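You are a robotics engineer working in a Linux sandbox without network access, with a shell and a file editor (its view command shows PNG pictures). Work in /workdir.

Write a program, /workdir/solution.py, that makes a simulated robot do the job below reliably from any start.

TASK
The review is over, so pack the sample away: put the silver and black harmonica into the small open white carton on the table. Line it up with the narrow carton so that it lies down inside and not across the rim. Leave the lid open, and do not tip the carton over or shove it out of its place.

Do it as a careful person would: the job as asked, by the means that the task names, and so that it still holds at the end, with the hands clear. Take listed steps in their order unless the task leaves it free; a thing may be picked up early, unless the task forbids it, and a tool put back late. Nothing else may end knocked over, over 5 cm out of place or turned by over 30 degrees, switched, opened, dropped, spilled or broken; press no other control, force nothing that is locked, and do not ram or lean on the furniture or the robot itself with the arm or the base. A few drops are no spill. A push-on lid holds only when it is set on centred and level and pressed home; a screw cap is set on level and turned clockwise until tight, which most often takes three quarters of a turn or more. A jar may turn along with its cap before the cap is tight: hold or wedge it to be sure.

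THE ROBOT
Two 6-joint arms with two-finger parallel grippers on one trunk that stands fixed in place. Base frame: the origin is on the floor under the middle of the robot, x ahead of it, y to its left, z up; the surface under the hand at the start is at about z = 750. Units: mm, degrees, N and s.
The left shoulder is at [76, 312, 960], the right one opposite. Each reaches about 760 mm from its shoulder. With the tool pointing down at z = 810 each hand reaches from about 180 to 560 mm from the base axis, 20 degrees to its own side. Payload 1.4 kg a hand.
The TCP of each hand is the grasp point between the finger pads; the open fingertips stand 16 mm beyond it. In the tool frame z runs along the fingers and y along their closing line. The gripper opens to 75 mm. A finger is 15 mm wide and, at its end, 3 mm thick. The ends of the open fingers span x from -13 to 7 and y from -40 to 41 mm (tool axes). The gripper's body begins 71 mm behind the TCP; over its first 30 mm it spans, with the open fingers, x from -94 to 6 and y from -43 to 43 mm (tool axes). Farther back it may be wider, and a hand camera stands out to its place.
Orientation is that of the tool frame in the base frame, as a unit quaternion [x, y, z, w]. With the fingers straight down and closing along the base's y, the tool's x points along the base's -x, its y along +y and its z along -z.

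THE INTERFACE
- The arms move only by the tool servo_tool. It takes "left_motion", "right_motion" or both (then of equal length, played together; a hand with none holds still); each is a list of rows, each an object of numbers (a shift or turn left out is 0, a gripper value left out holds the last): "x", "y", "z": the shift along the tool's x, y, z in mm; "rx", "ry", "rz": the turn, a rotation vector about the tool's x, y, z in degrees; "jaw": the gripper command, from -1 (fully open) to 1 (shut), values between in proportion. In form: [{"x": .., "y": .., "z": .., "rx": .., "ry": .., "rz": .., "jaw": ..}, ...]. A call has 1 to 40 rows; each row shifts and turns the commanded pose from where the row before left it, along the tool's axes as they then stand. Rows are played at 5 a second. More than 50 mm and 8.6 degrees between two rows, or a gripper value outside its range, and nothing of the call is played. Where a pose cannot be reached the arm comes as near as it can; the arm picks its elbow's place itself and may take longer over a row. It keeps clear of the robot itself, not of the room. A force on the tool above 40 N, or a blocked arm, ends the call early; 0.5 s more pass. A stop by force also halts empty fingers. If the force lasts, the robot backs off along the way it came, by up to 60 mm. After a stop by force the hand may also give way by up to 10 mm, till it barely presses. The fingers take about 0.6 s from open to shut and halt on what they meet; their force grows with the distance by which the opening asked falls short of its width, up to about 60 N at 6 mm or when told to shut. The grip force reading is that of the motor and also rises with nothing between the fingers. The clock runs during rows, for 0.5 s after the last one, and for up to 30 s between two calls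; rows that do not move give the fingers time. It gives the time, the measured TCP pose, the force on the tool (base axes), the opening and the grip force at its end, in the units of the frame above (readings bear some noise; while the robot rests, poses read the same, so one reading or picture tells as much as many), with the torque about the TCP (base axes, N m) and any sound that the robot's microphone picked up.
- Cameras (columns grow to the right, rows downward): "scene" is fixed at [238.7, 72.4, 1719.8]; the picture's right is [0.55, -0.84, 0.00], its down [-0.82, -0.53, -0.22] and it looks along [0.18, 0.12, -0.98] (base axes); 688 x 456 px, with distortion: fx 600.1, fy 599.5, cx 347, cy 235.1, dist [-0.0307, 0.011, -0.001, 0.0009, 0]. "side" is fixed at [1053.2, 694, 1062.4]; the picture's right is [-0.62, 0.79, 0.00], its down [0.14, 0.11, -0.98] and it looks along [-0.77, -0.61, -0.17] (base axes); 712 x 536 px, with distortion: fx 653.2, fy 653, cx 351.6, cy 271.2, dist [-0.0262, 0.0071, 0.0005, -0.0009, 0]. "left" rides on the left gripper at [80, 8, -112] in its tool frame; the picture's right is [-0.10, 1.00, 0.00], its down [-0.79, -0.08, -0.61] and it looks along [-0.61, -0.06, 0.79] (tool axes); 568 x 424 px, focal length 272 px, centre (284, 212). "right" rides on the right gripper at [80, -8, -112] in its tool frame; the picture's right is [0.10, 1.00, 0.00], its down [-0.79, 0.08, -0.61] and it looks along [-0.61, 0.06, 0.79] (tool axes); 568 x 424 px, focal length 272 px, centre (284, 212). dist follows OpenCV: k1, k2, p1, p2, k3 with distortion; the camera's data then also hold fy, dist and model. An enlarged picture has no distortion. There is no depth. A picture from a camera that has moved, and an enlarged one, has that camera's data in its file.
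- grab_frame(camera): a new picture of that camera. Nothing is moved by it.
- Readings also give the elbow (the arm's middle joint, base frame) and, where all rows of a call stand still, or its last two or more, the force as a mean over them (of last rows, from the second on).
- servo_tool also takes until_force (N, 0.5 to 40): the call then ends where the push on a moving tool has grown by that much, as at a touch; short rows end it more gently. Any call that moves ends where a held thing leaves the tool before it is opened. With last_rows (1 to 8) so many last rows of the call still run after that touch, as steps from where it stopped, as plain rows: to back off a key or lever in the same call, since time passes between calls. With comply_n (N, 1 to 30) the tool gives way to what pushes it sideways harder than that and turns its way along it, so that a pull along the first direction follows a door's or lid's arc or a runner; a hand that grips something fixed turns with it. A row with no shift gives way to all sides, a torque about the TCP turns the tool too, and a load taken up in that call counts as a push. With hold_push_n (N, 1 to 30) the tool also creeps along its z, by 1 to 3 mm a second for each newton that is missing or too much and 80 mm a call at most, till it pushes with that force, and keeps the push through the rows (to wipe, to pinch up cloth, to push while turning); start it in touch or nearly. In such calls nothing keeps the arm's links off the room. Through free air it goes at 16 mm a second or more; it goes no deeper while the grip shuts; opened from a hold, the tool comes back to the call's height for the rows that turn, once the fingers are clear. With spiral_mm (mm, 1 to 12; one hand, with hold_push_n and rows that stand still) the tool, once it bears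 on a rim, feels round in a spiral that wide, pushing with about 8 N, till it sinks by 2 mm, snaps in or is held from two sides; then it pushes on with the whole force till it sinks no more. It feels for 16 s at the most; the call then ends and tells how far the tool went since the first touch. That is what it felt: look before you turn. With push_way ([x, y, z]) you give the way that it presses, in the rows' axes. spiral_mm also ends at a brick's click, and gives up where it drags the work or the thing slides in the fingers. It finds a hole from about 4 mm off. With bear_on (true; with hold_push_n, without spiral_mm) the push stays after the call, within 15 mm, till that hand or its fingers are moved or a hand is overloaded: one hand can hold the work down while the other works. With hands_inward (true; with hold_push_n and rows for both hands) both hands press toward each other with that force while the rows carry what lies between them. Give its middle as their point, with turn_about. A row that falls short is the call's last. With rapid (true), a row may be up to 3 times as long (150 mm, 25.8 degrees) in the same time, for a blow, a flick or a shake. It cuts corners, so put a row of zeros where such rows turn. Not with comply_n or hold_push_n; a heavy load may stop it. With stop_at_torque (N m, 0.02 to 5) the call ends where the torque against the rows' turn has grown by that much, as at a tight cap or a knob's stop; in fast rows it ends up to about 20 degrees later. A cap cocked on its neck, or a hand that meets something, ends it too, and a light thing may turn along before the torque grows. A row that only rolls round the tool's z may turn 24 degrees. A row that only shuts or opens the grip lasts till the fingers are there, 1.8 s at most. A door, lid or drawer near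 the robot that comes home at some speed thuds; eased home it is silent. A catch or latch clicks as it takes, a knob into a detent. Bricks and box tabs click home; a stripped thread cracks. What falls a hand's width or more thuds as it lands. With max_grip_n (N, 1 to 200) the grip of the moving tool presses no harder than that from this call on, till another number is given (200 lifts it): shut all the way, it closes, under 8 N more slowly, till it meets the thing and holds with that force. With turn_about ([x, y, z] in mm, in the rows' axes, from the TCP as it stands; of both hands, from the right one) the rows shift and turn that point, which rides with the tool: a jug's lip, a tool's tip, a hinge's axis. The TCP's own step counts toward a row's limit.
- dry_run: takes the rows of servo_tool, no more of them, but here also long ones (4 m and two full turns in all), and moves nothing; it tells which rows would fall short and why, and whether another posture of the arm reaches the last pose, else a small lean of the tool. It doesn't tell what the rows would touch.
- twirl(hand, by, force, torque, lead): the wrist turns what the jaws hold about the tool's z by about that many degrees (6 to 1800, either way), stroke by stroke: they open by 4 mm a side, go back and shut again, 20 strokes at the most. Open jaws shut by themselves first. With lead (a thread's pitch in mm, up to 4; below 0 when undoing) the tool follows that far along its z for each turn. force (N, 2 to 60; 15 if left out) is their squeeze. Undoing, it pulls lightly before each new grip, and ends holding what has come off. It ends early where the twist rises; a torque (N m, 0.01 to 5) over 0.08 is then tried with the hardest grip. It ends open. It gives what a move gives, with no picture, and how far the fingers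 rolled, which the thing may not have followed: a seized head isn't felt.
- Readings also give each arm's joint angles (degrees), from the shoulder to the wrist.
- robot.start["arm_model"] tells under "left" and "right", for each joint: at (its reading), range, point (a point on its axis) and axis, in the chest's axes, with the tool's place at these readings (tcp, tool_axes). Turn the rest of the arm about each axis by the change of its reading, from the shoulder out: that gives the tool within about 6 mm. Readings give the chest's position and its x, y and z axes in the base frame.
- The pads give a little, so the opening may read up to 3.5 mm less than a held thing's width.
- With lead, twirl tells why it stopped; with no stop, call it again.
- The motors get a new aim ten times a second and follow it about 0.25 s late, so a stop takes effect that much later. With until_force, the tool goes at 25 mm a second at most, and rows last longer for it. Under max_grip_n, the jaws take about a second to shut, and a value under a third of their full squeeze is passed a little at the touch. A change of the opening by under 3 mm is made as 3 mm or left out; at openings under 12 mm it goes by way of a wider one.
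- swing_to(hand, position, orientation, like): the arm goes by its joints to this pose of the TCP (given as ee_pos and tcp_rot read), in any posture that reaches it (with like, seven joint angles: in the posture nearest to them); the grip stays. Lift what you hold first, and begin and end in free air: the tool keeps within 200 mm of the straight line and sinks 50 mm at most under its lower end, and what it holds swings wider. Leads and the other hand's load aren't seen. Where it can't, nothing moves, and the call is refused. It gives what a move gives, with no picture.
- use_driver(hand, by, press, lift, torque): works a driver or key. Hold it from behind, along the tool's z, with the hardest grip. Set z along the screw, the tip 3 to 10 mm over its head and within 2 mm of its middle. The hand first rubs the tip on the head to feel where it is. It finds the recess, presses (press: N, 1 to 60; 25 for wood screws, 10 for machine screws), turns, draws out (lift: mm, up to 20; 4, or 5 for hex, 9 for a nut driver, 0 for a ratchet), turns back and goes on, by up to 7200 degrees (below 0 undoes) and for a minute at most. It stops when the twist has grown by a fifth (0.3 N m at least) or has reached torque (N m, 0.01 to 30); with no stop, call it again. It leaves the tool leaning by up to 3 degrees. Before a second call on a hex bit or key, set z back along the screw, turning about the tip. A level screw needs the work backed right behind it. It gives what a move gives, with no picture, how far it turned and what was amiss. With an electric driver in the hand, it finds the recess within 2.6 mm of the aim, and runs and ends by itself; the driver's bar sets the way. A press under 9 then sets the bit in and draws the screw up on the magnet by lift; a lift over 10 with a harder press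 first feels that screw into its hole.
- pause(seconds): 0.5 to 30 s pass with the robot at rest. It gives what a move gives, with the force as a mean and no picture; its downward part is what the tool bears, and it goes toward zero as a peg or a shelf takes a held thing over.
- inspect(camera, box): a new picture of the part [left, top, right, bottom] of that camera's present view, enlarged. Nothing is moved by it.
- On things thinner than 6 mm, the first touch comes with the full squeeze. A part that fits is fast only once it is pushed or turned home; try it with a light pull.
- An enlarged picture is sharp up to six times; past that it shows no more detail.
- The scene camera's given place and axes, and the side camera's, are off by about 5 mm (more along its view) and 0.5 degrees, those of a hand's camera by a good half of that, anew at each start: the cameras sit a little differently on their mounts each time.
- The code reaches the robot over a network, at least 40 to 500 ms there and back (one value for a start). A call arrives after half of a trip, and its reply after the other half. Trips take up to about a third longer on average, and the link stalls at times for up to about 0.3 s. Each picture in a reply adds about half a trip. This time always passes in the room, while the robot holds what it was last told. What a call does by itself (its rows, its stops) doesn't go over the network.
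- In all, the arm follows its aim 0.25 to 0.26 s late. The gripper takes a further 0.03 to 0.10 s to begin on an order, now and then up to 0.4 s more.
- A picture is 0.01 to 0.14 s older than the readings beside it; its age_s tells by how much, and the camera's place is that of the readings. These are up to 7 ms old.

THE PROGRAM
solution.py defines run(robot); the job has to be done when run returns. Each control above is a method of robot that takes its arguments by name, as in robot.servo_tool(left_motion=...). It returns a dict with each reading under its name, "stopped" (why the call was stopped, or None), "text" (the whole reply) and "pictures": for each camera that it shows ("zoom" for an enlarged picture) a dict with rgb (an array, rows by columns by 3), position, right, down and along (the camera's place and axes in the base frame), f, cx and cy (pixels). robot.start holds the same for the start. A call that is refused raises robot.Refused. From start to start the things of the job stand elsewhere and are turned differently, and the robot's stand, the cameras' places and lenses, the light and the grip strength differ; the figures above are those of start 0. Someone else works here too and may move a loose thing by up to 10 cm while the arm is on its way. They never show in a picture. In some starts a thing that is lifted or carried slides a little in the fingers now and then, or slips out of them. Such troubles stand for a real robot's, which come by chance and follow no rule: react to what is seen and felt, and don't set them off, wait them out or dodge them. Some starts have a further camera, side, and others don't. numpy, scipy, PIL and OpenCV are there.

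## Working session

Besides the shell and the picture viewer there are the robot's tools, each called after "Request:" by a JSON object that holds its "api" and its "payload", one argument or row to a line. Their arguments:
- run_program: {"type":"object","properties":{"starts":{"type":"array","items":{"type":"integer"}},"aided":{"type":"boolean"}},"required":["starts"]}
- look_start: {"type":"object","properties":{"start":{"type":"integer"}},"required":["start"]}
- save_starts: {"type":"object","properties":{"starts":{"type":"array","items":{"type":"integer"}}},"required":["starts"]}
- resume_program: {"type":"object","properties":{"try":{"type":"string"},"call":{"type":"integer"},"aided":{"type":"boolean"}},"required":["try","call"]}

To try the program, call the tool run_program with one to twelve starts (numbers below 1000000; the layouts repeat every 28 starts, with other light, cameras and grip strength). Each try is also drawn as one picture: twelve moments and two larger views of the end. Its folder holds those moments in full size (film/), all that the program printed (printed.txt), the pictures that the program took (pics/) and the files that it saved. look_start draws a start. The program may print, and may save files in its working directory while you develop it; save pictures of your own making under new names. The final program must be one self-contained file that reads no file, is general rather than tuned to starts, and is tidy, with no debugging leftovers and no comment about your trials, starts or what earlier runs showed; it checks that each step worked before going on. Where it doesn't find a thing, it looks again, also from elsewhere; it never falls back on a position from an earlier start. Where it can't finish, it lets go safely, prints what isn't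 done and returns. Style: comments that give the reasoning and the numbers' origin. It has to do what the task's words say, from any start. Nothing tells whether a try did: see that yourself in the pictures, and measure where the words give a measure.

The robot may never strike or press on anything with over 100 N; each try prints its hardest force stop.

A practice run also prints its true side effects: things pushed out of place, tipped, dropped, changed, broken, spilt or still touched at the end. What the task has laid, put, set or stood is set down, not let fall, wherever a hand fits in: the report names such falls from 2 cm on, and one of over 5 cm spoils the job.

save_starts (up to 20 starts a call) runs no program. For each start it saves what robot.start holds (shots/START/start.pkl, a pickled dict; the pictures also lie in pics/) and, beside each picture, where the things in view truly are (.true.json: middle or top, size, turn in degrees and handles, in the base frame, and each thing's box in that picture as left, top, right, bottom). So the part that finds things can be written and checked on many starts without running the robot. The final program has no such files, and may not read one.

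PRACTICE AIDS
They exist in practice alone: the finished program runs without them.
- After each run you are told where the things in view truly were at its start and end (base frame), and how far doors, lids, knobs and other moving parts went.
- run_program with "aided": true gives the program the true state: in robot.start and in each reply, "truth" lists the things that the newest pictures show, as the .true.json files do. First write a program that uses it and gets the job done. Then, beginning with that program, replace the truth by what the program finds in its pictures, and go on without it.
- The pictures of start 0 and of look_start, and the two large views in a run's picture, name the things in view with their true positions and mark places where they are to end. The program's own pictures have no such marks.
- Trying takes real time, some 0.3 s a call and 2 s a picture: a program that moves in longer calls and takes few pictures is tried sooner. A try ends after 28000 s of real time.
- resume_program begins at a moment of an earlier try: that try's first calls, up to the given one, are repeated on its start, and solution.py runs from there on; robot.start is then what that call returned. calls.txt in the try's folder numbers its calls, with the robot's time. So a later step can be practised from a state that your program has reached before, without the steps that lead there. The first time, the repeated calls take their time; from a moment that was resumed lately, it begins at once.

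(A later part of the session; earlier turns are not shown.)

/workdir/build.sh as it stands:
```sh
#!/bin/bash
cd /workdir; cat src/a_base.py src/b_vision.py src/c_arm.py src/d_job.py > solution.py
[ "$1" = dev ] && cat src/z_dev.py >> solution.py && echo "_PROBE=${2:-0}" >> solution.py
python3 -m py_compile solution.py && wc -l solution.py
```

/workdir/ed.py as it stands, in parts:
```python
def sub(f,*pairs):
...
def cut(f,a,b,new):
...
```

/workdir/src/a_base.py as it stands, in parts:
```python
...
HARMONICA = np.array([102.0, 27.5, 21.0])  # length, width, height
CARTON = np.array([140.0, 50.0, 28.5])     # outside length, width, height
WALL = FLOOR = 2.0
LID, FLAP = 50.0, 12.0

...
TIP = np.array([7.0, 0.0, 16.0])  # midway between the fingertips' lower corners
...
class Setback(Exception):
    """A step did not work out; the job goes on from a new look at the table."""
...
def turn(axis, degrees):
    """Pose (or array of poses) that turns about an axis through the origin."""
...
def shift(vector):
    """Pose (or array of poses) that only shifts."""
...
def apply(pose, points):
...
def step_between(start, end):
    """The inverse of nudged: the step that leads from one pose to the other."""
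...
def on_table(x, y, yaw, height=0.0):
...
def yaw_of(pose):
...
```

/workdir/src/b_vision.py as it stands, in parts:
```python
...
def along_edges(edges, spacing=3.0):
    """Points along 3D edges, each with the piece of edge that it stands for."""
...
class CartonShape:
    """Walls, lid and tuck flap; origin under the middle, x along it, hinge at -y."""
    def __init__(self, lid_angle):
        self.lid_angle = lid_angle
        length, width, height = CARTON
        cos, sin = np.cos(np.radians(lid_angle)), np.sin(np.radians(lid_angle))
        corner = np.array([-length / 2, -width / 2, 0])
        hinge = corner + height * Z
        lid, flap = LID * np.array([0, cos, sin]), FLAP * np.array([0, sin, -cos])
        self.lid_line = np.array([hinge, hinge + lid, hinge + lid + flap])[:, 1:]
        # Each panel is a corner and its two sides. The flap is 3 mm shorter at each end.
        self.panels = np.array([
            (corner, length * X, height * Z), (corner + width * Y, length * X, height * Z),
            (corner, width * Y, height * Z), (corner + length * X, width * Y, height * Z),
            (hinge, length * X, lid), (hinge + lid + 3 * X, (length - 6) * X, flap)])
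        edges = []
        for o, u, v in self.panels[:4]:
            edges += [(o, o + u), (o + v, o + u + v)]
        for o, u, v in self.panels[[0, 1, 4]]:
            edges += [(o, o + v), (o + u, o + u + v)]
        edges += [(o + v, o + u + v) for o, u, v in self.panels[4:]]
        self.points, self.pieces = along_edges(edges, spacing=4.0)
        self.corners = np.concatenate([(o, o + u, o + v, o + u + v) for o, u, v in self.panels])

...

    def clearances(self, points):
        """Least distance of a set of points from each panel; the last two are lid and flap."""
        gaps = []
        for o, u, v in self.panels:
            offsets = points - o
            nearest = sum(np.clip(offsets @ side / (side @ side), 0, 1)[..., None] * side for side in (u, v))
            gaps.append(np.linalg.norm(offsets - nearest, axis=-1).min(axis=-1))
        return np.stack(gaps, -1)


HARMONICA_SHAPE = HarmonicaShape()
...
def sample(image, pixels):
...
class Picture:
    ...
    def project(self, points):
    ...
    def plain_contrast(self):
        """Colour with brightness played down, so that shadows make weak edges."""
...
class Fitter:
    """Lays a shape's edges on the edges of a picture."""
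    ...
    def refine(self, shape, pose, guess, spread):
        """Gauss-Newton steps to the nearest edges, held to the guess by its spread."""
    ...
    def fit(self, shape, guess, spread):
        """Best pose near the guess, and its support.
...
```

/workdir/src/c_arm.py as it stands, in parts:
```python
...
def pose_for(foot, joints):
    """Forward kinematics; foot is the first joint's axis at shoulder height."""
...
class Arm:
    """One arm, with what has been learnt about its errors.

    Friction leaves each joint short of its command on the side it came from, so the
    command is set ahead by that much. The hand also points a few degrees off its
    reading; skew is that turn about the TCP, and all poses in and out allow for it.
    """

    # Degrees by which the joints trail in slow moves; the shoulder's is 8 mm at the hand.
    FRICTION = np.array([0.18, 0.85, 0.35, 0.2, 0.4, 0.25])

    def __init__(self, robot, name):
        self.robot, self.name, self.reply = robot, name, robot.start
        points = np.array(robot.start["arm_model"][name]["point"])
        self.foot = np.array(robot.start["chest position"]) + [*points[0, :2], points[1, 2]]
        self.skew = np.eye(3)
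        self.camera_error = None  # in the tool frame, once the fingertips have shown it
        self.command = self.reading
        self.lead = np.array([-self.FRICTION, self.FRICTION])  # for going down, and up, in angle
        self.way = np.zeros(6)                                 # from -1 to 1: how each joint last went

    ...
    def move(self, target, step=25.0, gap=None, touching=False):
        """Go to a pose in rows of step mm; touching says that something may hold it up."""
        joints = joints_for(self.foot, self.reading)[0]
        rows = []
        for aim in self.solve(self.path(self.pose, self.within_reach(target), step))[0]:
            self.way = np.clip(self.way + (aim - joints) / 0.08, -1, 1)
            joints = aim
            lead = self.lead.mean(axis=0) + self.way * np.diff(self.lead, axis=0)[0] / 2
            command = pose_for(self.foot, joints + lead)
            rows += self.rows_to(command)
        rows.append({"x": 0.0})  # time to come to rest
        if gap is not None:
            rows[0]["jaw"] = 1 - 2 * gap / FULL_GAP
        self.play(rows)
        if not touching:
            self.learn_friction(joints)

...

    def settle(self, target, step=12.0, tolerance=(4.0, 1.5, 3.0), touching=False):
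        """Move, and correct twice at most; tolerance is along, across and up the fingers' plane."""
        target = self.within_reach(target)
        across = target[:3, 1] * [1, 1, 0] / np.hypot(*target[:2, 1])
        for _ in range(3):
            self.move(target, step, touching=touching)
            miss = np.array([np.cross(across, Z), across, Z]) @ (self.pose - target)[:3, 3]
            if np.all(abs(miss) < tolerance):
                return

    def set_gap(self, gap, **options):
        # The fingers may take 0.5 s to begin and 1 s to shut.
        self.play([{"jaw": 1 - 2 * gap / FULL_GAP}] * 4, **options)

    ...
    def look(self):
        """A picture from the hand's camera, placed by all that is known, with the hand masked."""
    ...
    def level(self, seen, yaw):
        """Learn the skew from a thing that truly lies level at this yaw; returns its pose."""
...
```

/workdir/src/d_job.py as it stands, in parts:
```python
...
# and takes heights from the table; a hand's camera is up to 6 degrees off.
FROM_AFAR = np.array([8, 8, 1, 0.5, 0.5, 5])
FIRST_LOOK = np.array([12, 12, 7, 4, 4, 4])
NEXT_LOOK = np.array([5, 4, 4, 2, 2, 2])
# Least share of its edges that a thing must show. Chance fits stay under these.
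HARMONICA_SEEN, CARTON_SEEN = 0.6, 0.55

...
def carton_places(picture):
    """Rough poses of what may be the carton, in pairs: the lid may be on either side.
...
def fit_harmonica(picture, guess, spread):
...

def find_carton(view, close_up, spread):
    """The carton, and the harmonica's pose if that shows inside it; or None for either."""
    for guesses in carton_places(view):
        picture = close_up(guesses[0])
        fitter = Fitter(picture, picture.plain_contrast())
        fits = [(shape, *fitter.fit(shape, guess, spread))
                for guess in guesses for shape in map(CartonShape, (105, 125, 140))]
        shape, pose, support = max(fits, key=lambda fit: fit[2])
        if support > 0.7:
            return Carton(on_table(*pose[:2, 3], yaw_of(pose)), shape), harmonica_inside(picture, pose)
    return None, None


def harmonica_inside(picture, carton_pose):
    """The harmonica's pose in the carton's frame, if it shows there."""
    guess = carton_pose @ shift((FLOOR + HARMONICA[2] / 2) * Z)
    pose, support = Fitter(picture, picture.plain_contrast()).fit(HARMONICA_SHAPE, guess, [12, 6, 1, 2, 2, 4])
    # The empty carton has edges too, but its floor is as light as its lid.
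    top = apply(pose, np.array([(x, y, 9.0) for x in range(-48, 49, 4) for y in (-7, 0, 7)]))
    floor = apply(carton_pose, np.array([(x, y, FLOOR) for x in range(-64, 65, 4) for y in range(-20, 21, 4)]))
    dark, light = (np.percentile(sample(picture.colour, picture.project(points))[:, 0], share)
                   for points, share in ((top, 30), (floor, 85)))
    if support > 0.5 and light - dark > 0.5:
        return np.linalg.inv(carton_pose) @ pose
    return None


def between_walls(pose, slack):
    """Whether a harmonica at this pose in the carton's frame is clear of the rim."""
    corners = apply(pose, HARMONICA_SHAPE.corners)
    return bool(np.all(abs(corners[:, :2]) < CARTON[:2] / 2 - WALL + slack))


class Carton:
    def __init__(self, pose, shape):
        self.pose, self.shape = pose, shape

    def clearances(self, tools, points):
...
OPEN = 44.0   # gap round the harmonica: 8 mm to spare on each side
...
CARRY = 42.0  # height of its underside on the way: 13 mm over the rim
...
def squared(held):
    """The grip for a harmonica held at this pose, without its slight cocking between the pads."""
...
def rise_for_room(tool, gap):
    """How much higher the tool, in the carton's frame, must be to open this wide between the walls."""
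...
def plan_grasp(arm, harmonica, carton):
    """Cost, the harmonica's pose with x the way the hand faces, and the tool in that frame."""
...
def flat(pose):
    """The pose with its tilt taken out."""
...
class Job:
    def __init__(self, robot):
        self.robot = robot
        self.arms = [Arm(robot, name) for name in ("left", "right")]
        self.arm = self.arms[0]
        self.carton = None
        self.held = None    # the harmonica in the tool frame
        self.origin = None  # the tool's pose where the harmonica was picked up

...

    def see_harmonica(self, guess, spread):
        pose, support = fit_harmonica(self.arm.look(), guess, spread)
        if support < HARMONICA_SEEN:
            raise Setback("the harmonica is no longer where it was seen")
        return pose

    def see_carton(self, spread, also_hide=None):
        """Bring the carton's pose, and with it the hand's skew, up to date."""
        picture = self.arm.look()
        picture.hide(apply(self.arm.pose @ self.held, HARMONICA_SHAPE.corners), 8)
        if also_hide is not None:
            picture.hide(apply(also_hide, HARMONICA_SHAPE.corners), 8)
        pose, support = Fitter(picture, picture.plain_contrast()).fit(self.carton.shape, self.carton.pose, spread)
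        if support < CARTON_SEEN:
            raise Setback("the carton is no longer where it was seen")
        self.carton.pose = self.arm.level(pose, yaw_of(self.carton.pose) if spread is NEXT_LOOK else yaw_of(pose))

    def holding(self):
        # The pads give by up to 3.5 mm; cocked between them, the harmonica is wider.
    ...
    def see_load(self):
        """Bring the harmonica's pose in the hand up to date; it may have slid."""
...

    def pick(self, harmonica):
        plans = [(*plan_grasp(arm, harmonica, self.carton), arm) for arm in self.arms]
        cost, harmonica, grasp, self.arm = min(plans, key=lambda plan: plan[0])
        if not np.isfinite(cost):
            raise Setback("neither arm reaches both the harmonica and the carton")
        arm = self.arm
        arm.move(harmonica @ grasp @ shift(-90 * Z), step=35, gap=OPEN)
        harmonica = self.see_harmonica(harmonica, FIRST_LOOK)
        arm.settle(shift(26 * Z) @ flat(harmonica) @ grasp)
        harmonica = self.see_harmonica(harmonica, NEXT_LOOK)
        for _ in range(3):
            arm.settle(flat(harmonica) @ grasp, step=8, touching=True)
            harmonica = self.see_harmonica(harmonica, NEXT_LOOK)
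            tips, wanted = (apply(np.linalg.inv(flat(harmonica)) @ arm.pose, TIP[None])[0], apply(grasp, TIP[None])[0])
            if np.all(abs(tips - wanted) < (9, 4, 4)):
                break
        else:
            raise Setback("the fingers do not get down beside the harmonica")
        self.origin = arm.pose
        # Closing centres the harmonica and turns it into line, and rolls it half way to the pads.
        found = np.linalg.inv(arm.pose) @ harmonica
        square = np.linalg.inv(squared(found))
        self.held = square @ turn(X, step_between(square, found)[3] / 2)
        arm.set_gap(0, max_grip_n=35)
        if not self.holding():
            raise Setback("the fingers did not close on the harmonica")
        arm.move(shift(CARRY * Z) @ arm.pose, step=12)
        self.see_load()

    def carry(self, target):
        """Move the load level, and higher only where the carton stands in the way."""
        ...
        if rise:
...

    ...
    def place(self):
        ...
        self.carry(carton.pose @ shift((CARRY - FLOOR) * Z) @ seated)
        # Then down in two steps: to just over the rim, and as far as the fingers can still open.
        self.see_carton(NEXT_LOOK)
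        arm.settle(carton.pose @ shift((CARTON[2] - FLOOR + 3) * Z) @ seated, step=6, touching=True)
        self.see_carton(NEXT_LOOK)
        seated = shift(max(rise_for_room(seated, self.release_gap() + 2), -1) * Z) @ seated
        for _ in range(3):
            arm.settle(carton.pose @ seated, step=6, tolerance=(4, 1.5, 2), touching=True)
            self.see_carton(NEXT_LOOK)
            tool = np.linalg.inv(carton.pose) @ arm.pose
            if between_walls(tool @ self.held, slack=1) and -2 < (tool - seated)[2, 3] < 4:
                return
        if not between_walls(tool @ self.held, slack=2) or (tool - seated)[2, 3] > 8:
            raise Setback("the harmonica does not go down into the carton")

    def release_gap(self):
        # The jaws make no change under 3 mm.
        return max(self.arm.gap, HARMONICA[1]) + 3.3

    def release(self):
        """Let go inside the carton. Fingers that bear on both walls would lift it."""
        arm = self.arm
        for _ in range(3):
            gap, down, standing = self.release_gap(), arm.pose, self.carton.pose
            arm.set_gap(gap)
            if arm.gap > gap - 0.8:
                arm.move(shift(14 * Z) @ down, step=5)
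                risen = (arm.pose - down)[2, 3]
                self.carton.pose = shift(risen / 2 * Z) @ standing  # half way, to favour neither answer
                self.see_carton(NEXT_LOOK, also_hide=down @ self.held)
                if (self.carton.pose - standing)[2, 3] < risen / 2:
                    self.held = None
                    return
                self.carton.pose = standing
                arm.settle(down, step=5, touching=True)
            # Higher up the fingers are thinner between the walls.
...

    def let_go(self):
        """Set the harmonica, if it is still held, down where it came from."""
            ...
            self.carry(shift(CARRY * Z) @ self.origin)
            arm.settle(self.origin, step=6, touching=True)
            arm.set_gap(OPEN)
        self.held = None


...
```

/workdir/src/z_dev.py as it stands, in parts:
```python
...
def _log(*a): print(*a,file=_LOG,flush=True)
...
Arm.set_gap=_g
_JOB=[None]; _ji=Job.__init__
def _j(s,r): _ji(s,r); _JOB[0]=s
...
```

View /workdir/pics/m0.png

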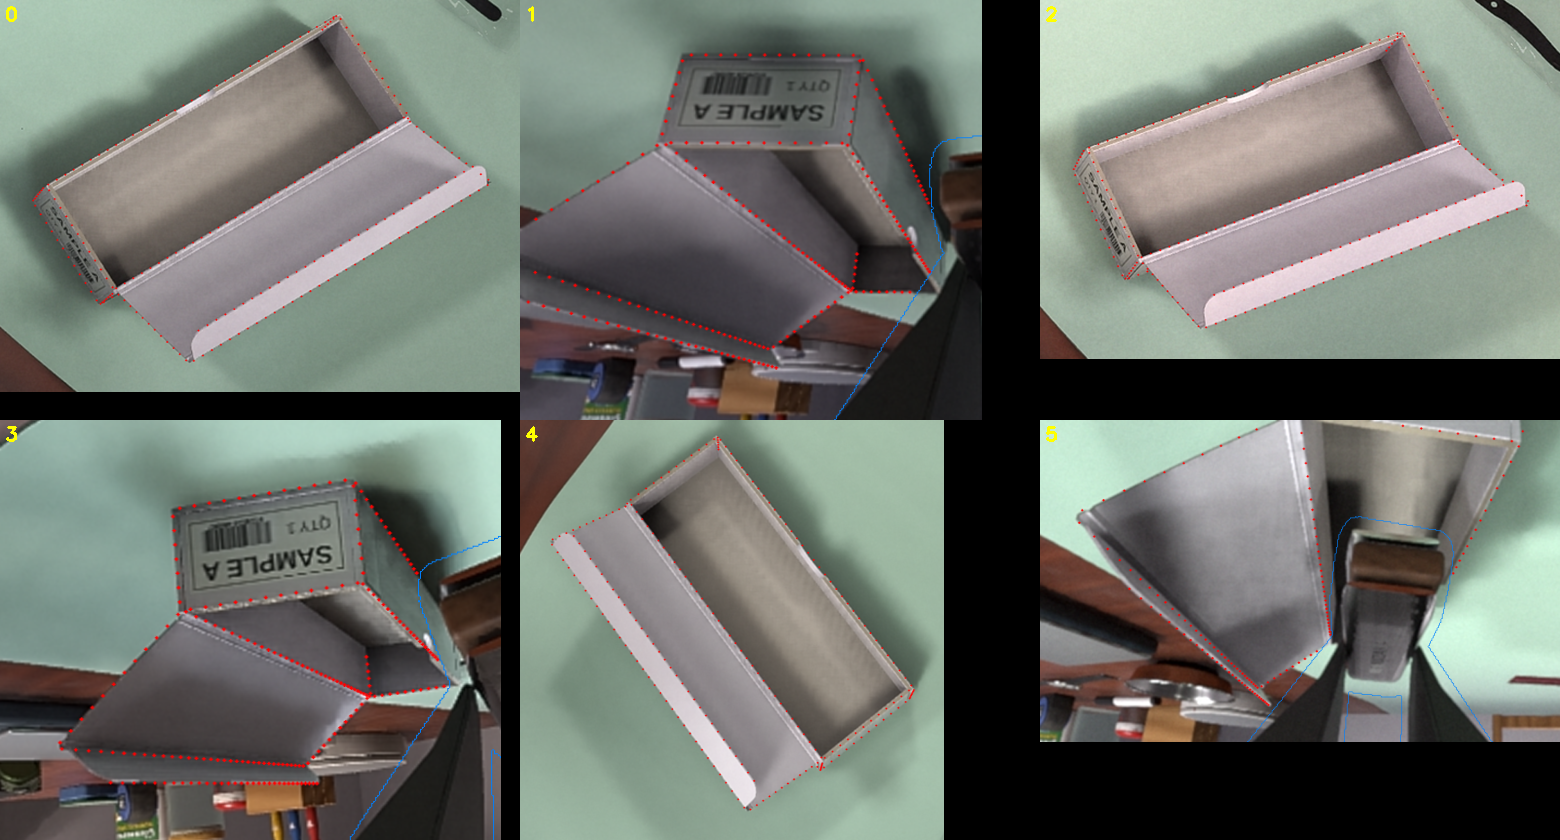

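```bash
cd /workdir; python3 - <<'E'
from ed import *
sub('src/a_base.py',("[140.0, 50.0, 28.5]","[140.0, 50.0, 27.5]"),("LID, FLAP = 50.0, 12.0","LID, FLAP = 50.0, 13.4"))
cut('src/b_vision.py',"        hinge = corner + height * Z","    def clearances(",'''        hinge = corner + height * Z + 1.2 * X
        lid, flap = LID * np.array([0, cos, sin]), FLAP * np.array([0, sin, -cos])
        # Each panel is a corner and its two sides. Lid and flap are a little shorter than the walls.
        self.panels = np.array([
            (corner, length * X, height * Z), (corner + width * Y, length * X, height * Z),
            (corner, width * Y, height * Z), (corner + length * X, width * Y, height * Z),
            (hinge, (length - 2.4) * X, lid), (hinge + lid + 5 * X, (length - 12.4) * X, flap)])
        edges = [(o + v, o + u + v) for o, u, v in self.panels] + [(o, o + u) for o, u, v in self.panels[:4]]
        for o, u, v in self.panels[[0, 1, 4]]:
            edges += [(o, o + v), (o + u, o + u + v)]
        self.points, self.pieces = along_edges(edges, spacing=4.0)
        on_rim = np.isclose(self.points[:, 2:], height) & np.isclose(abs(self.points), CARTON / 2)
        self.outward = np.sign(self.points) * on_rim

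    def outline(self, eye):
        """The edge points that no panel hides from the eye."""
        rays = eye - self.points
        rays /= np.linalg.norm(rays, axis=1, keepdims=True)
        seen = np.ones(len(rays), bool)
        for o, u, v in self.panels:
            normal = np.cross(u, v)
            distance = (o - self.points) @ normal / (rays @ normal + 1e-9)
            hit = self.points + distance[:, None] * rays - o
            a, b = hit @ u / (u @ u), hit @ v / (v @ v)
            seen &= ~((distance > 1.5) & (abs(a - 0.5) < 0.5) & (abs(b - 0.5) < 0.5))
        # The inner foot of a wall lies under the floor.
        low = self.points[:, 2] < FLOOR
        inward = np.all(abs(self.points[:, :2] + rays[:, :2]) <= CARTON[:2] / 2, axis=1)
        seen &= ~(low & inward)
        # Of a wall seen from outside, the rim shows 1 mm farther in, against the shaded inside.
        points = self.points - self.outward * ((rays * self.outward).sum(axis=1, keepdims=True) > 0)
        return points[seen], self.pieces[seen]

''')
cut('src/c_arm.py',"    def settle(","    def set_gap(","")
sub('src/c_arm.py',
("    FRICTION = np.array([0.18, 0.85, 0.35, 0.2, 0.4, 0.25])\n","    FRICTION = np.array([0.18, 0.85, 0.35, 0.2, 0.4, 0.25])\n    # Degrees by which they sag under the harmonica, 6 mm at the hand.\n    SAG = np.array([0, 0.4, 0.3, 0.1, 0, 0])\n"),
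("        self.command = self.reading\n        self.lead","        self.loaded = False\n        self.command = self.reading\n        self.lead"),
("pose_for(self.foot, joints + lead)","pose_for(self.foot, joints + lead - self.loaded * self.SAG)"))
cut('src/d_job.py',"def find_carton(","def between_walls(",'''def find_carton(view, close_up, spread):
    """The carton, and the harmonica's pose if that shows inside it; or None for either."""
    for guesses in carton_places(view):
        picture = close_up(guesses[0])
        fitter = Fitter(picture, picture.plain_contrast())
        fits = [(shape, *fitter.fit(shape, guess, spread))
                for guess in guesses for shape in map(CartonShape, (110, 140))]
        shape, pose, _ = max(fits, key=lambda fit: fit[2])
        shape, pose, support = fit_lid(fitter, pose, spread / 2)
        if support > CARTON_FOUND:
            return Carton(on_table(*pose[:2, 3], yaw_of(pose)), shape), harmonica_inside(picture, pose, shape)
    return None, None


def fit_lid(fitter, pose, spread):
    """Shape, pose and support of the carton with the lid angle that fits best."""
    shapes = [CartonShape(angle) for angle in range(90, 151, 5)]
    poses = [fitter.refine(shape, pose, pose, spread) for shape in shapes]
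    return max(zip(shapes, poses, map(fitter.support, shapes, poses)), key=lambda fit: fit[2])


def harmonica_inside(picture, carton_pose, shape):
    """The harmonica's pose in the carton's frame, if it shows there."""
    guess = carton_pose @ shift((FLOOR + HARMONICA[2] / 2) * Z)
    pose, support = Fitter(picture, picture.plain_contrast()).fit(HARMONICA_SHAPE, guess, [12, 6, 1, 2, 2, 4])
    # The empty carton has edges too, but its floor is about as light as its lid.
    top = apply(pose, np.array([(x, y, 9.0) for x in range(-48, 49, 4) for y in (-7, 0, 7)]))
    corner, long, wide = shape.panels[4]
    lid = apply(carton_pose, corner + wide / 3 + np.outer(np.linspace(0.1, 0.9, 30), long))
    dark, light = (np.median(sample(picture.colour, picture.project(points))[:, 0]) for points in (top, lid))
    print("inside", round(support, 2), round(light - dark, 2))
    if support > HARMONICA_SEEN and light - dark > 0.4:
        return np.linalg.inv(carton_pose) @ pose
    return None


''')
sub('src/d_job.py',
("FROM_AFAR = np.array([8, 8, 1, 0.5, 0.5, 5])","FROM_AFAR = np.array([8, 8, 7, 0.7, 0.7, 5])"),
("HARMONICA_SEEN, CARTON_SEEN = 0.6, 0.55","HARMONICA_SEEN, CARTON_SEEN, CARTON_FOUND = 0.6, 0.55, 0.75"),
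("        if support < HARMONICA_SEEN:\n            raise","        if support < (HARMONICA_SEEN if spread is FIRST_LOOK else 0.4):\n            raise"),
("        self.carton.pose = self.arm.level(pose, yaw_of(self.carton.pose) if spread is NEXT_LOOK else yaw_of(pose))\n",
 "        self.carton.pose = self.arm.level(pose, yaw_of(self.carton.pose) if spread is NEXT_LOOK else yaw_of(pose))\n        return self.carton.pose\n"))
cut('src/d_job.py',"    def pick(self","    def carry(",'''    def descend(self, frame, tool, see, tolerance):
        """Lower the hand to a pose in a frame that see() renews; returns the miss in that frame.

        Friction repeats only if the way does, so a miss is mended by coming down anew.
        """
        arm, bias = self.arm, np.zeros(3)
        for tries_left in (2, 1, 0):
            arm.move(shift(bias) @ frame @ tool, step=6, touching=True)
            bias -= np.clip((arm.pose - frame @ tool)[:3, 3], -6, 6)
            frame = see()
            miss = apply(np.linalg.inv(frame) @ arm.pose, TIP[None])[0] - apply(tool, TIP[None])[0]
            if np.all(abs(miss) < tolerance) or not tries_left:
                return miss
            arm.move(shift(16 * Z) @ frame @ tool, step=8)

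    def pick(self, harmonica):
        plans = [(*plan_grasp(arm, harmonica, self.carton), arm) for arm in self.arms]
        cost, self.harmonica, grasp, self.arm = min(plans, key=lambda plan: plan[0])
        if not np.isfinite(cost):
            raise Setback("neither arm reaches both the harmonica and the carton")
        arm = self.arm
        arm.move(self.harmonica @ grasp @ shift(-90 * Z), step=35, gap=OPEN)
        arm.move(shift(26 * Z) @ self.see_harmonica(FIRST_LOOK) @ grasp, step=12)
        miss = self.descend(self.see_harmonica(), grasp, self.see_harmonica, tolerance=(10, 4, 3))
        if np.any(abs(miss) > (16, 6, 5)):
            raise Setback("the fingers do not get down beside the harmonica")
        self.origin = arm.pose
        # Closing centres the harmonica and turns it into line, and rolls it half way to the pads.
        found = np.linalg.inv(arm.pose) @ self.harmonica
        square = np.linalg.inv(squared(found))
        self.held = square @ turn(X, step_between(square, found)[3] / 2)
        arm.set_gap(0, max_grip_n=35)
        if not self.holding():
            raise Setback("the fingers did not close on the harmonica")
        arm.loaded = True
        arm.move(shift(CARRY * Z) @ arm.pose, step=12)
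        self.see_load()

''')
cut('src/d_job.py',"    def see_harmonica(","    def see_carton(",'''    def see_harmonica(self, spread=NEXT_LOOK):
        """Bring the harmonica's pose on the table up to date, and return it without tilt."""
        self.harmonica, support = fit_harmonica(self.arm.look(), self.harmonica, spread)
        # Close up, the hand's shadow may swallow a part of the outline.
        if support < (HARMONICA_SEEN if spread is FIRST_LOOK else 0.4):
            raise Setback("the harmonica is no longer where it was seen")
        return flat(self.harmonica)

''')
cut('src/d_job.py',"        # Then down in two steps","    def let_go(",'''        # Then down in two steps: to just over the rim, and as far as the fingers can still open.
        arm.move(self.see_carton() @ shift((CARTON[2] - FLOOR + 2) * Z) @ seated, step=6)
        seated = shift(max(rise_for_room(seated, self.release_gap() + 1.5), -1) * Z) @ seated
        miss = self.descend(self.see_carton(), seated, self.see_carton, tolerance=(7, 2.5, 3))
        if miss[2] > 8 or not between_walls(np.linalg.inv(carton.pose) @ arm.pose @ self.held, slack=2):
            raise Setback("the harmonica does not go down into the carton")

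    def release_gap(self):
        # The jaws make no change under 3 mm, and may end 0.8 mm short.
        return max(self.arm.gap, HARMONICA[1]) + 3.6

    def release(self):
        """Let go inside the carton. Fingers that bear on both walls would lift it."""
        arm = self.arm
        for _ in range(3):
            gap, down, standing = self.release_gap(), arm.pose, self.carton.pose
            arm.set_gap(gap)
            arm.loaded = False
            if arm.gap > gap - 1.3:
                arm.move(shift(14 * Z) @ down, step=5)
                risen = (arm.pose - down)[2, 3]
                self.carton.pose = shift(risen / 2 * Z) @ standing  # half way, to favour neither answer
                if (self.see_carton(also_hide=down @ self.held) - standing)[2, 3] < risen / 2:
                    self.held = None
                    return
                self.carton.pose = standing
                arm.move(down, step=5, touching=True)
            # Higher up the fingers are thinner between the walls.
            arm.set_gap(0, max_grip_n=15)
            arm.loaded = True
            arm.move(shift(4 * Z) @ arm.pose, touching=True)
        raise Setback("the fingers have no room to open")

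''')
sub('src/d_job.py',("def see_carton(self, spread, also_hide=None):","def see_carton(self, spread=NEXT_LOOK, also_hide=None):"),
("arm.settle(self.origin, step=6, touching=True)","arm.move(self.origin, step=6, touching=True)"),
("            arm.set_gap(OPEN)\n        self.held = None\n","            arm.set_gap(OPEN)\n        self.held, arm.loaded = None, False\n"),
("        self.carton = None\n","        self.carton = self.harmonica = None\n"))
s=open('src/z_dev.py').read()
s=s.replace("_JOB=[None]; _ji","""_de=Job.descend
def _d(s,*a,**k):
    r=_de(s,*a,**k); _log('DESCEND miss',r); return r
Job.descend=_d
_fl=fit_lid
def fit_lid(*a):
    r=_fl(*a); _log(f'LID {r[0].lid_angle} sup {r[2]:.2f} at {r[1][:3,3]} yaw {yaw_of(r[1]):.1f}'); return r
_print=print
def print(*a):
    _log('PRINT',*a)
    if a[0]!='inside': _print(*a)
_JOB=[None]; _ji""")
open('src/z_dev.py','w').write(s)
E
cat > summ.py <<'E'
import sys,re,glob
for d in sorted(glob.glob(f'/workdir/runs/{sys.argv[1]}_start*'),key=lambda s:int(s.split('start')[1])):
    out=[]; last=''
    for l in open(d+'/log.txt'):
        l=re.sub(r' +',' ',l.strip()).replace('[ ','[')
        m=re.search(r'fit\d+ (\w+) \S+ sup (\S+)',l)
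        if m and m[1] not in('find_carton','harmonica_inside'): out.append({'find_harmonica':'F','see_harmonica':'h','see_load':'l','see_carton':'c'}.get(m[1],m[1])+m[2][1:])
        elif l.startswith('LID'): out.append('LID'+l.split()[1]+':'+l.split()[3][1:])
        elif l.startswith('plan') and 'inf' not in l: t=l.split(); out.append(f"{t[1][0].upper()}{t[3]}(p{t[-3]} r{t[-1]})")
        elif l.startswith('DESCEND'): out.append('miss'+l[13:])
        elif 'set_gap' in l: t=l.split(); out.append(f'g{t[2]}>{t[4]}')
        elif l.startswith('RELEASE'): out.append('REL room '+re.search(r'room (\S+)',l)[1]+' '+re.search(r'harm (\[.*?\])',l)[1])
        elif l.startswith('PROBE'): out.append('probe'+l.split()[-1])
        elif l.startswith('PRINT inside'): out.append('in('+l[13:]+')')
        elif l.startswith(('SETBACK','STOP','Traceback')): out.append('!!'+l[:70]+'!!')
        elif l.startswith('PRINT') and 'Starting' not in l: out.append('=> '+l[6:30])
    print(d.split('start')[1],' '.join(out)[:1100])
E
./build.sh dev 0
```

```text
1121 solution.py
```

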